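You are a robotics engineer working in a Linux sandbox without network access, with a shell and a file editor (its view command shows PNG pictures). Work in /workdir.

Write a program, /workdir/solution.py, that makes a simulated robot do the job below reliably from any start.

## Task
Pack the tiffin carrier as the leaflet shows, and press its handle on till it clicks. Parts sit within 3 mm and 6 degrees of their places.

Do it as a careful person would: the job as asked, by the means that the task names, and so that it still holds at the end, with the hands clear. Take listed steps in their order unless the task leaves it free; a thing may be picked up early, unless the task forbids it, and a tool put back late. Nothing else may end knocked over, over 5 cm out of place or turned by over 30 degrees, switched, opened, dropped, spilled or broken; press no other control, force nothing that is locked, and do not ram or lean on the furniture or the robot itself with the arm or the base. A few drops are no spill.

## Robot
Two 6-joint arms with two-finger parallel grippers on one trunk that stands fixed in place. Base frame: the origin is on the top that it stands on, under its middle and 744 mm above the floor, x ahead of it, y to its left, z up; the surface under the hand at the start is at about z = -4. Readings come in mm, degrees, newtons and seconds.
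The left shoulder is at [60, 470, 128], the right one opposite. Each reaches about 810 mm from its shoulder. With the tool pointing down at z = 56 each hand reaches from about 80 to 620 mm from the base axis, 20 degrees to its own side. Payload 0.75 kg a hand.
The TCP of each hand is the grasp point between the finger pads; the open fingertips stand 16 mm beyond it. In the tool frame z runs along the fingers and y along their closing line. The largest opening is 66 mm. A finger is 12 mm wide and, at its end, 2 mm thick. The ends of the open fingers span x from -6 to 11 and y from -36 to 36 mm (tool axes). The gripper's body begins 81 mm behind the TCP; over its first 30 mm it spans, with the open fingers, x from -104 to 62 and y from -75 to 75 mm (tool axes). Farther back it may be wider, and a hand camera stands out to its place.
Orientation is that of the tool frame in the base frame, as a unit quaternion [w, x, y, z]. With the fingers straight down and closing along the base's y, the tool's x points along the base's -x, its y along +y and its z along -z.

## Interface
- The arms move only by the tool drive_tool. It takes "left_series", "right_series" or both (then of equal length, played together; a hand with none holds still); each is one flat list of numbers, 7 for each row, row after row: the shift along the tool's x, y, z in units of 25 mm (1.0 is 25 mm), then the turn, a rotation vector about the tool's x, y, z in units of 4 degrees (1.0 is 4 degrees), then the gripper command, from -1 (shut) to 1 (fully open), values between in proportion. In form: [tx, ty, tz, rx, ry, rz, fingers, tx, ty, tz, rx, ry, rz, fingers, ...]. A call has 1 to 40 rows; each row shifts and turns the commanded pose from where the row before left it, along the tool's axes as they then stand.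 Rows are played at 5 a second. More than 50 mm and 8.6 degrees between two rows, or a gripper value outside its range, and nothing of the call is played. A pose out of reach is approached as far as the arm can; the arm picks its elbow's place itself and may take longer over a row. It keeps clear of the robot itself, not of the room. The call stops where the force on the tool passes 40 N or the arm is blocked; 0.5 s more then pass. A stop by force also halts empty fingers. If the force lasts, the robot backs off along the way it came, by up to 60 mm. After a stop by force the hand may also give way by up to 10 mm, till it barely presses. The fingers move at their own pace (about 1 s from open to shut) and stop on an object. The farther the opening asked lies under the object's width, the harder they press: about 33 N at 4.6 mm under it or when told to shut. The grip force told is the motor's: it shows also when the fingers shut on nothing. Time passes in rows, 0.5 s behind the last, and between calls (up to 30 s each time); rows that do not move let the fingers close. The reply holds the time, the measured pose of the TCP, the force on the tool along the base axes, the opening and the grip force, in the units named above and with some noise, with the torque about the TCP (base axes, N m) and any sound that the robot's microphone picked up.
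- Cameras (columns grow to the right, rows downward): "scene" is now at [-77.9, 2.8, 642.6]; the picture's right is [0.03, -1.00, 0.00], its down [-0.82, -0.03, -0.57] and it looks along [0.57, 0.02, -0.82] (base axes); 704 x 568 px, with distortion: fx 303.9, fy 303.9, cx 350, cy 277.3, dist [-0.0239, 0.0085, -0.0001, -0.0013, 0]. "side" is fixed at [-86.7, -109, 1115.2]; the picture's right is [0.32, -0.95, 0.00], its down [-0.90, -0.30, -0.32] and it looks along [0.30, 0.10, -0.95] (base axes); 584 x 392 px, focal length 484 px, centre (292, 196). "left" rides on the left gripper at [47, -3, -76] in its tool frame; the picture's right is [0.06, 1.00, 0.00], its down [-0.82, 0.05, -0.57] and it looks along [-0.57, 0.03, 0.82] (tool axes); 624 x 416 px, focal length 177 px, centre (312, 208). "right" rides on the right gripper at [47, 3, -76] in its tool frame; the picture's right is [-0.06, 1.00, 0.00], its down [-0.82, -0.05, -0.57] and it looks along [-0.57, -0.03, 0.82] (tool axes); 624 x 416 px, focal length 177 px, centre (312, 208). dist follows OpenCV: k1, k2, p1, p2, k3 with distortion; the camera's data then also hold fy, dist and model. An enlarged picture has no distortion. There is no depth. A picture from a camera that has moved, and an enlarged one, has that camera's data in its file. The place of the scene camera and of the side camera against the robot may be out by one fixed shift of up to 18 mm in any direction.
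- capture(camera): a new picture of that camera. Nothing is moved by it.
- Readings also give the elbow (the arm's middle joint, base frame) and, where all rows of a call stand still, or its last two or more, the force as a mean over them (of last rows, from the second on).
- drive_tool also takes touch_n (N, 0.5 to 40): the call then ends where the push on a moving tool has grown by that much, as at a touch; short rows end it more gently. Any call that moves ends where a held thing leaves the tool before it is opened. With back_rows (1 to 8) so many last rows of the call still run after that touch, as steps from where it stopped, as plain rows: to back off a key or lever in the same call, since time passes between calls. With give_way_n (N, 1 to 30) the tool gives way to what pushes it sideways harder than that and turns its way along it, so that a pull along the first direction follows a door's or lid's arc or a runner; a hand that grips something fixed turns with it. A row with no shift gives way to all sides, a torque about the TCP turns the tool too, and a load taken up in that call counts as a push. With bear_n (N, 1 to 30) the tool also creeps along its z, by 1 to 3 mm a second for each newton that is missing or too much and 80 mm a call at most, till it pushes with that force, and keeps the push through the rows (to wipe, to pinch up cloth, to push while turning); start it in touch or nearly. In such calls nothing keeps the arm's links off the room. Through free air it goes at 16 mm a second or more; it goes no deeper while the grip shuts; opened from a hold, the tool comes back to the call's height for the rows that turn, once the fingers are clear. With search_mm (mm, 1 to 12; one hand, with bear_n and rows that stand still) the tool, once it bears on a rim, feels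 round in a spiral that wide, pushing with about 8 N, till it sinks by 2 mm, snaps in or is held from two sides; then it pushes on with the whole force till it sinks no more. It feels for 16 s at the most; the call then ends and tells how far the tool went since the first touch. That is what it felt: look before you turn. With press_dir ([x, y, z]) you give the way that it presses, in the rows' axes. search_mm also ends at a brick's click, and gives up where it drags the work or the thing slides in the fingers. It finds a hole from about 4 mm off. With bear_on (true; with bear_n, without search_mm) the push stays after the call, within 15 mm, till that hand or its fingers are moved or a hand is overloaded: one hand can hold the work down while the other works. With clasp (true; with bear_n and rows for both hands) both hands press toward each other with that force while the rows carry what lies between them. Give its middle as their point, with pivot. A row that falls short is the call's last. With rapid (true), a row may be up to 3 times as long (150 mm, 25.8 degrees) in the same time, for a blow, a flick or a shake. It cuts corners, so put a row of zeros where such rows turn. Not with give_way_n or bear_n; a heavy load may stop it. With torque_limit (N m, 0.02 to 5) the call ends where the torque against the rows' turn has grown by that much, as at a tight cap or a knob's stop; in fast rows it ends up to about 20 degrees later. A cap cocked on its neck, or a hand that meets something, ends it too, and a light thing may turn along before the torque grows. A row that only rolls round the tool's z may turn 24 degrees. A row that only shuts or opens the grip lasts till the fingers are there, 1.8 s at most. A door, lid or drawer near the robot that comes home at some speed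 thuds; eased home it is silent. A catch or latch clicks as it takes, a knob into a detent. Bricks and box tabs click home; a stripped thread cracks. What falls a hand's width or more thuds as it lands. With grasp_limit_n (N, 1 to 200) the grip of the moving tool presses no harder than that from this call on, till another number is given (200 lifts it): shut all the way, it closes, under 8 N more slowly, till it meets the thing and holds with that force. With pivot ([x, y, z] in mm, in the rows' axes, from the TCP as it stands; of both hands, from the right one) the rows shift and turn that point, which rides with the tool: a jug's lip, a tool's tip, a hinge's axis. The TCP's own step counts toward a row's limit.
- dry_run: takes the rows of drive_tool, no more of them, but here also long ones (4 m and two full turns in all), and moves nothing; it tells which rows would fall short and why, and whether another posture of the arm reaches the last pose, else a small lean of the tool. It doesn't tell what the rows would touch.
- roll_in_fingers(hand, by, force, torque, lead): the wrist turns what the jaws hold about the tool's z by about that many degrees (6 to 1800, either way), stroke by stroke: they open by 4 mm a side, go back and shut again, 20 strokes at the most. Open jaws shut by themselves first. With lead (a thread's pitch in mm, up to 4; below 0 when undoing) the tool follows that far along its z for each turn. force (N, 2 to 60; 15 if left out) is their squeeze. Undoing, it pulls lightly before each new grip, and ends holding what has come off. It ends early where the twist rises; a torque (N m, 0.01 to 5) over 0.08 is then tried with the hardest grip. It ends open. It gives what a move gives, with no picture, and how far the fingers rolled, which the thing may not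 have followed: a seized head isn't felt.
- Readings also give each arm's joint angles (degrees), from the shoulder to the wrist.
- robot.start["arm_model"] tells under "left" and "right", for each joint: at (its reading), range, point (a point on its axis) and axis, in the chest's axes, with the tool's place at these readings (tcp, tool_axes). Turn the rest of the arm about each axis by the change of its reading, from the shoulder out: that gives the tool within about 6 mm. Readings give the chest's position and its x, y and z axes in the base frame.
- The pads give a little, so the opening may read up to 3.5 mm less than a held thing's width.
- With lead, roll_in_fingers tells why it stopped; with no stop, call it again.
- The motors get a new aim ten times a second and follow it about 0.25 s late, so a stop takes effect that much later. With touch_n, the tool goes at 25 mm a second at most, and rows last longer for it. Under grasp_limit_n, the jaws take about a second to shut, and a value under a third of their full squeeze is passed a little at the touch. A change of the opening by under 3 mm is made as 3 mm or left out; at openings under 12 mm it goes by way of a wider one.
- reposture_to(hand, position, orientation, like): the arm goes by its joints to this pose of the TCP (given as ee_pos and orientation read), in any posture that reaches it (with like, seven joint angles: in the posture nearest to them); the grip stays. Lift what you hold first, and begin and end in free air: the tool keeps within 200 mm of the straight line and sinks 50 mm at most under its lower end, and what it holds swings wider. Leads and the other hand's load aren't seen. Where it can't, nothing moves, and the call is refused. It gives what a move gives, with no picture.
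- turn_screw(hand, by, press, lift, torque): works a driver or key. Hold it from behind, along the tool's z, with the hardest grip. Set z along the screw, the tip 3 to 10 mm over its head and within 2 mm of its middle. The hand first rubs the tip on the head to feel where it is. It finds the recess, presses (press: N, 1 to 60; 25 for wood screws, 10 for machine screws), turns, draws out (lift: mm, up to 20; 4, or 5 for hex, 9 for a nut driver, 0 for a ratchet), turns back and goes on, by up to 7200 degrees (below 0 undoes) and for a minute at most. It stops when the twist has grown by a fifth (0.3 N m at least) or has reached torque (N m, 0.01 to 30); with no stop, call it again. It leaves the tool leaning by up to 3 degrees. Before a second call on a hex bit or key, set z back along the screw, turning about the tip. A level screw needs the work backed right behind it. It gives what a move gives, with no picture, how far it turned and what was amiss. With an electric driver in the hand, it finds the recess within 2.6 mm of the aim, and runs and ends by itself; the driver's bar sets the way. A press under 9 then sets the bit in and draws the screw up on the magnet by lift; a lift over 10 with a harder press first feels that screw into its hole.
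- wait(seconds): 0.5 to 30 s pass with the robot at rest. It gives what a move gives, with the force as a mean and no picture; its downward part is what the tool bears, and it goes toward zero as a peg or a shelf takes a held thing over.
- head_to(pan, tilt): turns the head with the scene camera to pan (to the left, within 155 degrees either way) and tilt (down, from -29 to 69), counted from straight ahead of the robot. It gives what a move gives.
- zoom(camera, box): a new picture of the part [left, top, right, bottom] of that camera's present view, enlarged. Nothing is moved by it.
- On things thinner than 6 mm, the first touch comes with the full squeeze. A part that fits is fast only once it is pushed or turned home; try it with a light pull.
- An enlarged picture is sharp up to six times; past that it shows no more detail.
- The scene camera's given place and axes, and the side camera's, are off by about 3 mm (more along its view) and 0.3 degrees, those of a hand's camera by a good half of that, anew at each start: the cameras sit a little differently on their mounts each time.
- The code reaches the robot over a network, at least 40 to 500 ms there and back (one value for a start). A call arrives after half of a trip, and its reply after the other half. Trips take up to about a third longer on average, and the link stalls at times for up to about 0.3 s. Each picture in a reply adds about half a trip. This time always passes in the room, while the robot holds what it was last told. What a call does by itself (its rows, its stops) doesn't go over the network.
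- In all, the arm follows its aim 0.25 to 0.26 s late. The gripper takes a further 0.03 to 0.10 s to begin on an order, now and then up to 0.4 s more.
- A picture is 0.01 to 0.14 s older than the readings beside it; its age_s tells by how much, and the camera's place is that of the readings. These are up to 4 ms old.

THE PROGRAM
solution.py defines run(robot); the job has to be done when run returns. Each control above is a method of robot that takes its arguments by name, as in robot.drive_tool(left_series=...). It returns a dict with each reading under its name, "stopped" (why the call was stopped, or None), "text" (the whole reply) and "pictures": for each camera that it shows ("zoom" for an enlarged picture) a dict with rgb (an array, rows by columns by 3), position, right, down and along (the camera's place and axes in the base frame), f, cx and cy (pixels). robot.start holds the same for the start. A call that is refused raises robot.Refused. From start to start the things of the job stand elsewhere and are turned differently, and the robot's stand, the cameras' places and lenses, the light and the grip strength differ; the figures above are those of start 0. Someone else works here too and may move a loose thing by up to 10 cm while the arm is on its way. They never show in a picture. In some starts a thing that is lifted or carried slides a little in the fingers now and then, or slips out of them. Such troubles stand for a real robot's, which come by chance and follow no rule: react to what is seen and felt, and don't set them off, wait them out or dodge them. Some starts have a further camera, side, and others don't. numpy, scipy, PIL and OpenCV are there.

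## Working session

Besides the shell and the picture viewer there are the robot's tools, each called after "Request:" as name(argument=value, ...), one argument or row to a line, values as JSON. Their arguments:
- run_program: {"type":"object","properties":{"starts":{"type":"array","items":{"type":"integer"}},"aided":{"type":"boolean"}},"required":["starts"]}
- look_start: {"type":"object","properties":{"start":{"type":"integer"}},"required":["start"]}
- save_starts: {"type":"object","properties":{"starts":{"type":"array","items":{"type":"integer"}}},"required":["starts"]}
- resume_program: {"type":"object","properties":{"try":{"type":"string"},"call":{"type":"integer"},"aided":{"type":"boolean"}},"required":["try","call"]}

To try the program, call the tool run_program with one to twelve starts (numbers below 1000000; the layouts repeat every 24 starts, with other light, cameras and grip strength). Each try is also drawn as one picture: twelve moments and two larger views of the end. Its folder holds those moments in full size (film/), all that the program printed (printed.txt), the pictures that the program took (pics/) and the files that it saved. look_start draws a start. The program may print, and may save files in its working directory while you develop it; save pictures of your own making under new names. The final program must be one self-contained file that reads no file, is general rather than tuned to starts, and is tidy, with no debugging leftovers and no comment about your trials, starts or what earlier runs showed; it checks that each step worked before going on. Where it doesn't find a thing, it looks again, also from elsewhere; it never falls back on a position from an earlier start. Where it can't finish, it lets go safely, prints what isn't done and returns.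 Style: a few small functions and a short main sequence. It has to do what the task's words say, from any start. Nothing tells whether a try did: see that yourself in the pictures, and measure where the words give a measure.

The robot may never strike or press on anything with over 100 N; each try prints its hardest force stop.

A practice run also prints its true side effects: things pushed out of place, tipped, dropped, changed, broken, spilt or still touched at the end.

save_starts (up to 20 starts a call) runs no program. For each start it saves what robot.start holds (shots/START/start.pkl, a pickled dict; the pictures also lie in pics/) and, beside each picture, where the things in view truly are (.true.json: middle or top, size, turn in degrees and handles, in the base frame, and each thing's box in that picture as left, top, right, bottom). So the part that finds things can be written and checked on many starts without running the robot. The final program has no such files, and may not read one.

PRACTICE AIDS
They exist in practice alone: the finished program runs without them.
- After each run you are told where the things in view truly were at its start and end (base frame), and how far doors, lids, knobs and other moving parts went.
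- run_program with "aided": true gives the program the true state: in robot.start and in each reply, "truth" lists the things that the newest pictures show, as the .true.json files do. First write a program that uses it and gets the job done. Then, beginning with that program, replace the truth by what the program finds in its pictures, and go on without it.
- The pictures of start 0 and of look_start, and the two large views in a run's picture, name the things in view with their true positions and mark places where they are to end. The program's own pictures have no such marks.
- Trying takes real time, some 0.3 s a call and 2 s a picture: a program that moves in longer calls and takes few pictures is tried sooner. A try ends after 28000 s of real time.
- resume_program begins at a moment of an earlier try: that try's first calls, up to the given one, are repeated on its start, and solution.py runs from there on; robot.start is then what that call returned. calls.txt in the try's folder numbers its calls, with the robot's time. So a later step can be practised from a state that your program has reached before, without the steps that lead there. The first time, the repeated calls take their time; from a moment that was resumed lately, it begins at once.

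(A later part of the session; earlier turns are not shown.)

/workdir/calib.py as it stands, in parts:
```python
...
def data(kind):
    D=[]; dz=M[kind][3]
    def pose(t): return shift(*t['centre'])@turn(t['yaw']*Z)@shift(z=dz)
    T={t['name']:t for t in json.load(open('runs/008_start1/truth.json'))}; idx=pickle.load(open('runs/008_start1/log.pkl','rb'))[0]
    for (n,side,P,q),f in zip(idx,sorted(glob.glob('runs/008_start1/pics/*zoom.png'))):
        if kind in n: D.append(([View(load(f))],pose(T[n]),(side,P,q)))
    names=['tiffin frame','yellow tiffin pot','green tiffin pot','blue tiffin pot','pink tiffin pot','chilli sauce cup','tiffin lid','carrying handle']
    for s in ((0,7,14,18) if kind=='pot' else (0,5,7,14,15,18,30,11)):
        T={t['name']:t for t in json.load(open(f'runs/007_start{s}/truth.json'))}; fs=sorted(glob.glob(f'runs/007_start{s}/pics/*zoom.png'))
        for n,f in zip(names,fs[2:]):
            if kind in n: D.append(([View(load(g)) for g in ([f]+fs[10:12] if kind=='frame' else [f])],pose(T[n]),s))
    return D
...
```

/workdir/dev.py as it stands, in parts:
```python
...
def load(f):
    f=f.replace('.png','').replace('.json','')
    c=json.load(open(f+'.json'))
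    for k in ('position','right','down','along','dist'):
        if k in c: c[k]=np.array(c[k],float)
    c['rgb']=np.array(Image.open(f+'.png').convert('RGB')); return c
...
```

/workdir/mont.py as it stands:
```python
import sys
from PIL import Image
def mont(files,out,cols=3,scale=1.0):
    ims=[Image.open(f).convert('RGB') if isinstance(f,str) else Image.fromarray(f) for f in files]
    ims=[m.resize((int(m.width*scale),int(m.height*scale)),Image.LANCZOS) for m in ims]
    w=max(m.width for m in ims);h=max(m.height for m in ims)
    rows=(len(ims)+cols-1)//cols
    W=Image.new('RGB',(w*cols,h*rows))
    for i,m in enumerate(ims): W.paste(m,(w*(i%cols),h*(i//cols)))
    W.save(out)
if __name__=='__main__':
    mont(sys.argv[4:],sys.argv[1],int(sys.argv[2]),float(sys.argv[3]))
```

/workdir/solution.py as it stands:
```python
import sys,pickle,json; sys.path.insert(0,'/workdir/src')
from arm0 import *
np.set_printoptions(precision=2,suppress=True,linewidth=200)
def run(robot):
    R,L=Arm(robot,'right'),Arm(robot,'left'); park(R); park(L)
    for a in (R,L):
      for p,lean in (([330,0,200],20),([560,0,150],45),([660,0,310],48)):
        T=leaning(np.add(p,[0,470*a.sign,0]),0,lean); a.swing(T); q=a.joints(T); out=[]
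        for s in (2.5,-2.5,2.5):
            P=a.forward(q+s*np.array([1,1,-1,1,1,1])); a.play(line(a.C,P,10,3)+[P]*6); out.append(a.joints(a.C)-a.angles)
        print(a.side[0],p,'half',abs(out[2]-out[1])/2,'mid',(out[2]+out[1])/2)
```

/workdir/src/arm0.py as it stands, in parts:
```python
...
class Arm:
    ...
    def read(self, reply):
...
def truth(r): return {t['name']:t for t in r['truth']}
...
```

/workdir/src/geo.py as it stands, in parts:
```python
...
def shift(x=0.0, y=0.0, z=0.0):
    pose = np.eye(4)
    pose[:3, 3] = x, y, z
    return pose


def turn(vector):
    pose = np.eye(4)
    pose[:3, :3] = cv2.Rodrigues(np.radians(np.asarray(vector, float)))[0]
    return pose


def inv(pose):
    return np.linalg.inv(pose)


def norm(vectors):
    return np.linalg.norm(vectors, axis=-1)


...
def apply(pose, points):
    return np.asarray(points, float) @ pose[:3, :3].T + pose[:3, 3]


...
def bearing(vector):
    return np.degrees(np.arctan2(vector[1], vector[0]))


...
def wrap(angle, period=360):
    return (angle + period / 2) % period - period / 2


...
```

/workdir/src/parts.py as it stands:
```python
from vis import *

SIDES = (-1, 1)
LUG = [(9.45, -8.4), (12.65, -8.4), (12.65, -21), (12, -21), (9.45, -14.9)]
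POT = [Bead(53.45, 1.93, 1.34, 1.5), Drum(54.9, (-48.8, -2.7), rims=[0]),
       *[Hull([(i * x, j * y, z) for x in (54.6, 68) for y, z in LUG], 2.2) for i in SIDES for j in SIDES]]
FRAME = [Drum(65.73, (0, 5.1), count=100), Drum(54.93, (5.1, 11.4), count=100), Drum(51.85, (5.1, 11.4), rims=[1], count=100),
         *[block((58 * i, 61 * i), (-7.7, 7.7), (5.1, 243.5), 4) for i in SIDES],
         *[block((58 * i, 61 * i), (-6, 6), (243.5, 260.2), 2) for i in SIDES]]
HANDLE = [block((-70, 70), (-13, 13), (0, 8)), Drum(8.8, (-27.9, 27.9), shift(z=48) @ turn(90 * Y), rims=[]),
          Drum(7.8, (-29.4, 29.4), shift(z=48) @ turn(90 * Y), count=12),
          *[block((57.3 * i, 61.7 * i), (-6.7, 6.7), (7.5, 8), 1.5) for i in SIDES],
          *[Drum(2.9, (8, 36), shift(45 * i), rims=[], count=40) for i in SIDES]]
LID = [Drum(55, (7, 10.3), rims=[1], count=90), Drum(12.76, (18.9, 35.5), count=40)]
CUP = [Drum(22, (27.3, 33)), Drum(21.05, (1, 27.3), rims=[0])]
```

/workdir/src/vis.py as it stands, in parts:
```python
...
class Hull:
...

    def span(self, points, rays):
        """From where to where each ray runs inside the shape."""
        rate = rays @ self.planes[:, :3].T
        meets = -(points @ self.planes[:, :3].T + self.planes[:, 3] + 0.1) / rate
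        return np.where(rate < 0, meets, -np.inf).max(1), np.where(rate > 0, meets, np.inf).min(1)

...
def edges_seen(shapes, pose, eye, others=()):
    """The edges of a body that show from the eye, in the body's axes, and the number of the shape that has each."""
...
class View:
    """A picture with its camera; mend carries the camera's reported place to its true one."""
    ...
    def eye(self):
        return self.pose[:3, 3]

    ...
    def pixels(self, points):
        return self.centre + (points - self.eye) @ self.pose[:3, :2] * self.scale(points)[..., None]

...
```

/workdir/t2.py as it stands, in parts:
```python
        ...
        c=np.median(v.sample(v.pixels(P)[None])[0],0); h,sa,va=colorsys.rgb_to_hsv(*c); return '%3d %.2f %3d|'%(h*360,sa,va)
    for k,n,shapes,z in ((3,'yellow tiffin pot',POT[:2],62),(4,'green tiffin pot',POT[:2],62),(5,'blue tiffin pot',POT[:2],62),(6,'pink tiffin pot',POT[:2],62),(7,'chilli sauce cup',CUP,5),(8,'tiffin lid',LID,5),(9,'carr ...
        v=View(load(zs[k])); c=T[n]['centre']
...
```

View /workdir/pics/m.png

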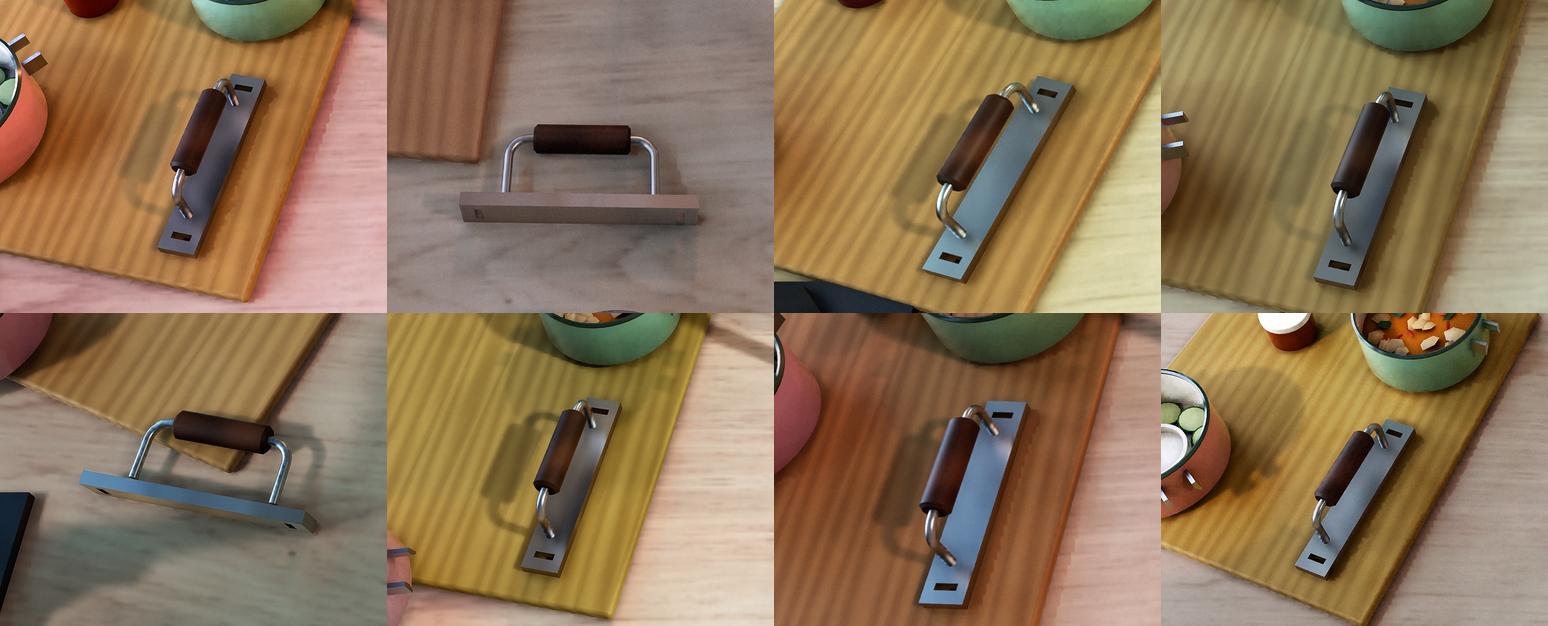

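```bash
cd /workdir
python3 - <<'EOF'
s=open('/workdir/src/vis.py').read()
s=s.replace('''    def span(self, points, rays):
        flat =''','''    def face(self, eye):
        """Some points on the side that is turned to the eye."""
        return np.array([apply(turn((bearing(eye) + angle) * Z), [self.radius, 0, np.mean(self.z) + part * np.ptp(self.z)])
                         for angle in (-30, 0, 30) for part in (-0.2, 0.2)])

    def span(self, points, rays):
        flat =''')
open('/workdir/src/vis.py','w').write(s)
EOF
cat > src/det.py <<'EOF'
from parts import *
from scipy import ndimage


class Part:
    """A part of the carrier. paint is (which shape, hue, hue spread, least saturation, most brightness)."""

    def __init__(self, name, shapes, attitudes, paint=None):
        self.name, self.shapes, self.attitudes, self.paint, self.pose = name, shapes, attitudes, paint, None


def edge_maps(view):
    """For each of twelve directions, how much more clearly than its surroundings each pixel has an edge that way."""
    dy, dx = np.gradient(np.log(view.rgb + 20), axis=(0, 1))
    field = ndimage.gaussian_filter(((dx + 1j * dy) ** 2).sum(2), 0.8)
    maps = []
    for k in range(12):
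        clear = abs(field) / (abs(field) + 0.004) * np.exp(-5 * (1 + np.cos(np.angle(field) - k * np.pi / 6)))
        clear = cv2.GaussianBlur(cv2.dilate(clear, np.ones((3, 3))), (0, 0), 1)
        maps.append(np.pad((clear - cv2.GaussianBlur(clear, (0, 0), 10))[1:-1, 1:-1], 1))
    return np.array(maps, np.float32)


def paint_map(view, hue, spread, saturation, brightness):
    h, s, v = cv2.split(cv2.cvtColor(view.rgb, cv2.COLOR_RGB2HSV))
    match = np.exp(-0.5 * (wrap(h - hue) / spread) ** 2) * np.minimum(1, s / saturation) ** 2 / (1 + (v / brightness) ** 6)
    return cv2.dilate(match, np.ones((3, 3)))


def sweep(view, part, poses, span):
    """The part's likely poses, each with a score: those given, shifted on the level by up to span."""
    maps, found = edge_maps(view), []
    paint = part.paint and paint_map(view, *part.paint[1:])
    steps = np.array(list(product(range(-span, span, 4), range(-span, span, 4), [0])))

    def cells(points):
        x, y, z = np.float32(apply(inv(view.pose), points)).T[..., None] + np.float32(steps @ view.pose[:3, :3]).T[:, None]
        return [np.clip(w / z * view.f + view.centre[i] + 0.5, 0, view.size[i] - 1).astype(int) for w, i in ((y, 1), (x, 0))]

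    for pose in poses:
        rows = edges_seen(part.shapes[:part.plain], pose, view.eye)[0]
        rows = rows[:: len(rows) // 70 + 1]
        points = apply(pose, rows[:, :3])
        along = view.pixels(points + rows[:, 3:6] @ pose[:3, :3].T) - view.pixels(points)
        score = maps[(np.rint(bearing(along.T) / 15).astype(int)[:, None] % 12, *cells(points))].mean(0)
        if part.paint:
            place = pose @ part.shapes[part.paint[0]].pose
            score *= paint[tuple(cells(apply(place, part.shapes[part.paint[0]].face(apply(inv(place), view.eye)))))].mean(0)
        peaks = ndimage.maximum_filter(score.reshape(span // 2, -1), 15).ravel()
        found += [(score[i], shift(*steps[i]) @ pose) for i in np.flatnonzero((score == peaks) & (score > 0.05))]
    return found

def distinct(found,count):
    best = []
    for score, pose in sorted(found, key=lambda item: -item[0]):
        if len(best) < count and all(norm(pose[:3, 3] - other[:3, 3]) > 25 for _, other in best):
            best.append((score, pose))
    return best

def make_parts():
    P=dict(frame=Part('tiffin frame',FRAME,[np.eye(4)]),
     yellow=Part('yellow tiffin pot',POT,[shift(z=65)],(1,50,18,0.3,999)),
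     green=Part('green tiffin pot',POT,[shift(z=65)],(1,110,30,0.2,999)),
     blue=Part('blue tiffin pot',POT,[shift(z=65)],(1,212,35,0.1,999)),
     pink=Part('pink tiffin pot',POT,[shift(z=65)],(1,4,18,0.25,999)),
     cup=Part('chilli sauce cup',CUP,[shift(z=8)],(1,4,20,0.65,130)),
     lid=Part('tiffin lid',LID,[shift(z=8)],(1,135,60,0.1,110)),
     handle=Part('carrying handle',HANDLE,[shift(z=8)@turn(a*Z) for a in range(0,180,5)]+[shift(z=16)@turn(a*Z)@turn(90*X) for a in range(0,360,5)],(1,15,25,0.35,90)))
    for k,p in P.items(): p.plain=3 if k=='frame' else 9 if k=='handle' else 2
    return P
EOF
cat > t1.py <<'EOF'
from dev import *
from det import *
import time
P=make_parts()
for s in [int(a) for a in sys.argv[1:]]:
    d=f'runs/007_start{s}'; T={t['name']:t for t in json.load(open(d+'/truth.json'))}
    zs=sorted(glob.glob(d+'/pics/*zoom.png')); V=[View(load(z)) for z in zs[:2]]
    out=f'{s:2d} '
    for kind,p in P.items():
        t=time.time(); c=[]
        for v,sg in zip(V,(1,-1)):
            c+=sweep(v,p,[shift(x,sg*y,-5)@a for x in (160,320,480,640) for y in (0,160,320,480,640) for a in p.attitudes],80)
        c=distinct(c,8); n=p.name
        mid=lambda p:apply(p,[0,0,28 if kind=='handle' else 0])[:2]
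        tr=max([sc for sc,p in c if norm(mid(p)-T[n]['centre'][:2])<30]+[0])
        fa=[(sc,p) for sc,p in c if norm(mid(p)-T[n]['centre'][:2])>=30]
        out+=f'| {kind} {tr:.2f} '+(f'vs {fa[0][0]:.2f} {fa[0][1][:2,3].astype(int) if fa[0][0]>.6*tr else ""} ' if fa else '')
    print(out,'%.1fs'%(time.time()-t),flush=True)
EOF
export OMP_NUM_THREADS=1; python3 t1.py 0 4 5 7 11 13 > a.txt & python3 t1.py 14 15 18 22 23 30 > b.txt; wait; cat a.txt b.txt
```

```text
 0 | frame 0.41 vs 0.40 [ 264 -276] | yellow 0.47 vs 0.19  | green 0.28 vs 0.07  | blue 0.47 vs 0.13  | pink 0.47 vs 0.38 [ 236 -252] | cup 0.62 vs 0.13  | lid 0.44 vs 0.24  | handle 0.28 vs 0.22 [660 472]  18.8s
 4 | frame 0.37 vs 0.29 [ 164 -280] | yellow 0.48 vs 0.13  | green 0.41 vs 0.06  | blue 0.46 vs 0.16  | pink 0.47 vs 0.19  | cup 0.61 vs 0.16  | lid 0.45 vs 0.22  | handle 0.25 vs 0.27 [704 564]  19.9s
 5 | frame 0.43 vs 0.35 [ 196 -264] | yellow 0.45 vs 0.20  | green 0.38 vs 0.12  | blue 0.48 vs 0.19  | pink 0.42 vs 0.05  | cup 0.58 vs 0.10  | lid 0.55 vs 0.24  | handle 0.35 vs 0.22 [708 400]  18.6s
 7 | frame 0.40 vs 0.25 [ 524 -296] | yellow 0.44 vs 0.23  | green 0.46 vs 0.12  | blue 0.46 vs 0.09  | pink 0.40 vs 0.05  | cup 0.58 vs 0.09  | lid 0.52 vs 0.23  | handle 0.32 vs 0.22 [716 636]  19.8s
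11 | frame 0.45 vs 0.35 [ 232 -300] | yellow 0.49 vs 0.36 [ 204 -276] | green 0.44 vs 0.08  | blue 0.51 vs 0.14  | pink 0.52 vs 0.13  | cup 0.56 vs 0.11  | lid 0.56 vs 0.24  | handle 0.32 vs 0.23 [104 708]  19.0s
13 | frame 0.42 vs 0.27 [456 144] | yellow 0.44 vs 0.23  | green 0.43 vs 0.12  | blue 0.50 vs 0.17  | pink 0.45 vs 0.05  | cup 0.63 vs 0.12  | lid 0.47 vs 0.24  | handle 0.30 vs 0.24 [684 424]  19.5s
14 | frame 0.41 vs 0.29 [ 188 -184] | yellow 0.46 vs 0.30 [360  -4] | green 0.44 vs 0.12  | blue 0.39 vs 0.15  | pink 0.49 vs 0.07  | cup 0.45 vs 0.16  | lid 0.57 vs 0.20  | handle 0.33 vs 0.18   19.5s
15 | frame 0.39 vs 0.28 [ 192 -120] | yellow 0.37 vs 0.12  | green 0.37 vs 0.06  | blue 0.39 vs 0.09  | pink 0.46 vs 0.27  | cup 0.51 vs 0.25  | lid 0.43 vs 0.19  | handle 0.32 vs 0.22 [ 700 -196]  20.1s
18 | frame 0.43 vs 0.36 [ 192 -304] | yellow 0.51 vs 0.22  | green 0.44 vs 0.09  | blue 0.52 vs 0.15  | pink 0.47 vs 0.12  | cup 0.57 vs 0.20  | lid 0.55 vs 0.25  | handle 0.31 vs 0.22 [716 408]  18.9s
22 | frame 0.40 vs 0.25 [320 460] | yellow 0.46 vs 0.22  | green 0.41 vs 0.09  | blue 0.44 vs 0.20  | pink 0.46 vs 0.11  | cup 0.56 vs 0.11  | lid 0.43 vs 0.24  | handle 0.22 vs 0.25 [ 656 -652]  19.8s
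23 | frame 0.45 vs 0.36 [ 228 -284] | yellow 0.51 vs 0.26  | green 0.43 vs 0.08  | blue 0.47 vs 0.11  | pink 0.44 vs 0.17  | cup 0.44 vs 0.13  | lid 0.47 vs 0.25  | handle 0.28 vs 0.23 [ 696 -312]  19.6s
30 | frame 0.43 vs 0.32 [ 196 -320] | yellow 0.46 vs 0.19  | green 0.42 vs 0.08  | blue 0.43 vs 0.17  | pink 0.47 vs 0.08  | cup 0.44 vs 0.10  | lid 0.52 vs 0.30  | handle 0.36 vs 0.20   20.7s
```

```bash
cd /workdir && ls runs/006_start1/pics/*.png | tr '\n' ' '; cat runs/006_start1/solution.py; python3 mont.py pics/m.png 4 0.6 $(ls runs/006_start1/pics/*.png | tail -n +5 | head -16)
```

```text
runs/006_start1/pics/000_left.png runs/006_start1/pics/000_right.png runs/006_start1/pics/000_scene.png runs/006_start1/pics/000_side.png runs/006_start1/pics/003_left.png runs/006_start1/pics/004_zoom.png runs/006_start1/pics/006_left.png runs/006_start1/pics/007_zoom.png runs/006_start1/pics/013_right.png runs/006_start1/pics/015_scene.png runs/006_start1/pics/016_zoom.png runs/006_start1/pics/018_scene.png runs/006_start1/pics/019_right.png runs/006_start1/pics/021_scene.png runs/006_start1/pics/023_scene.png runs/006_start1/pics/024_right.png runs/006_start1/pics/025_left.png runs/006_start1/pics/026_zoom.png runs/006_start1/pics/027_zoom.png runs/006_start1/pics/030_scene.png runs/006_start1/pics/032_scene.png runs/006_start1/pics/033_zoom.png runs/006_start1/pics/035_scene.png runs/006_start1/pics/038_scene.png import sys,pickle; sys.path.insert(0,'/workdir/src')
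from arm0 import *
np.set_printoptions(precision=1,suppress=True,linewidth=200)
def run(robot):
    R,L=Arm(robot,'right'),Arm(robot,'left'); T=truth(robot.start)
    print(R.angles,R.joints(R.pose),L.angles,L.joints(L.pose),L.forward(L.angles)-L.pose)
    sc=robot.start['pictures']['scene']
    f=np.array(T['tiffin frame']['centre']); g=np.array(T['green tiffin pot']['centre'])
    def pot(tag):
        t=truth(robot.capture(camera='scene'))['blue tiffin pot']; R.show(tag); print('   ',t['centre'],t['yaw'],t['tilt'],t['foot_top_z']); return np.array(t['centre'])
    # close looks at the upright
    L.swing(leaning(f+[-60,90,190],-35,70)); c=robot.capture(camera='left')['pictures']['left']
    zoom_at(robot,'left',c,f+[0,59,110],35)
    L.go(leaning(f+[-5,130,190],-85,70)); c=robot.capture(camera='left')['pictures']['left']
    zoom_at(robot,'left',c,f+[0,59,110],35)
    L.go(leaning(f+[-90,140,100],-70,70))
    L.go(leaning(f+[-120,0,20],-70,80))
    b=T['blue tiffin pot']; P=shift(*b['centre'][:2],b['foot_top_z'][1])@turn((b['yaw']+180+48)*Z)
    G=P@leaning([52,-10,-3],-90,48)
    R.fingers=0.2
    R.swing(shift(z=70)@G); R.show('pre'); c=robot.capture(camera='right')['pictures']['right']
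    R.go(G,10); p=pot('at')
    zoom_at(robot,'scene',sc,p,80)
    R.grip(0); p=pot('shut'); robot.capture(camera='right')
    R.go(shift(z=30)@G,8); p=pot('lift')
    R.go(shift(z=150)@G,15); p=pot('lift')
    robot.capture(camera='right'); c=robot.capture(camera='left')['pictures']['left']; zoom_at(robot,'left',c,p,65)
    zoom_at(robot,'scene',sc,p,80)
    R.read(robot.wait(seconds=20)); p=pot('wait')
    R.go(shift(z=30)@G,15); p=pot('low'); zoom_at(robot,'left',c,p,65)
    R.go(G,5); p=pot('down'); R.grip(40); R.go(shift(z=70)@G); pot('end')
```

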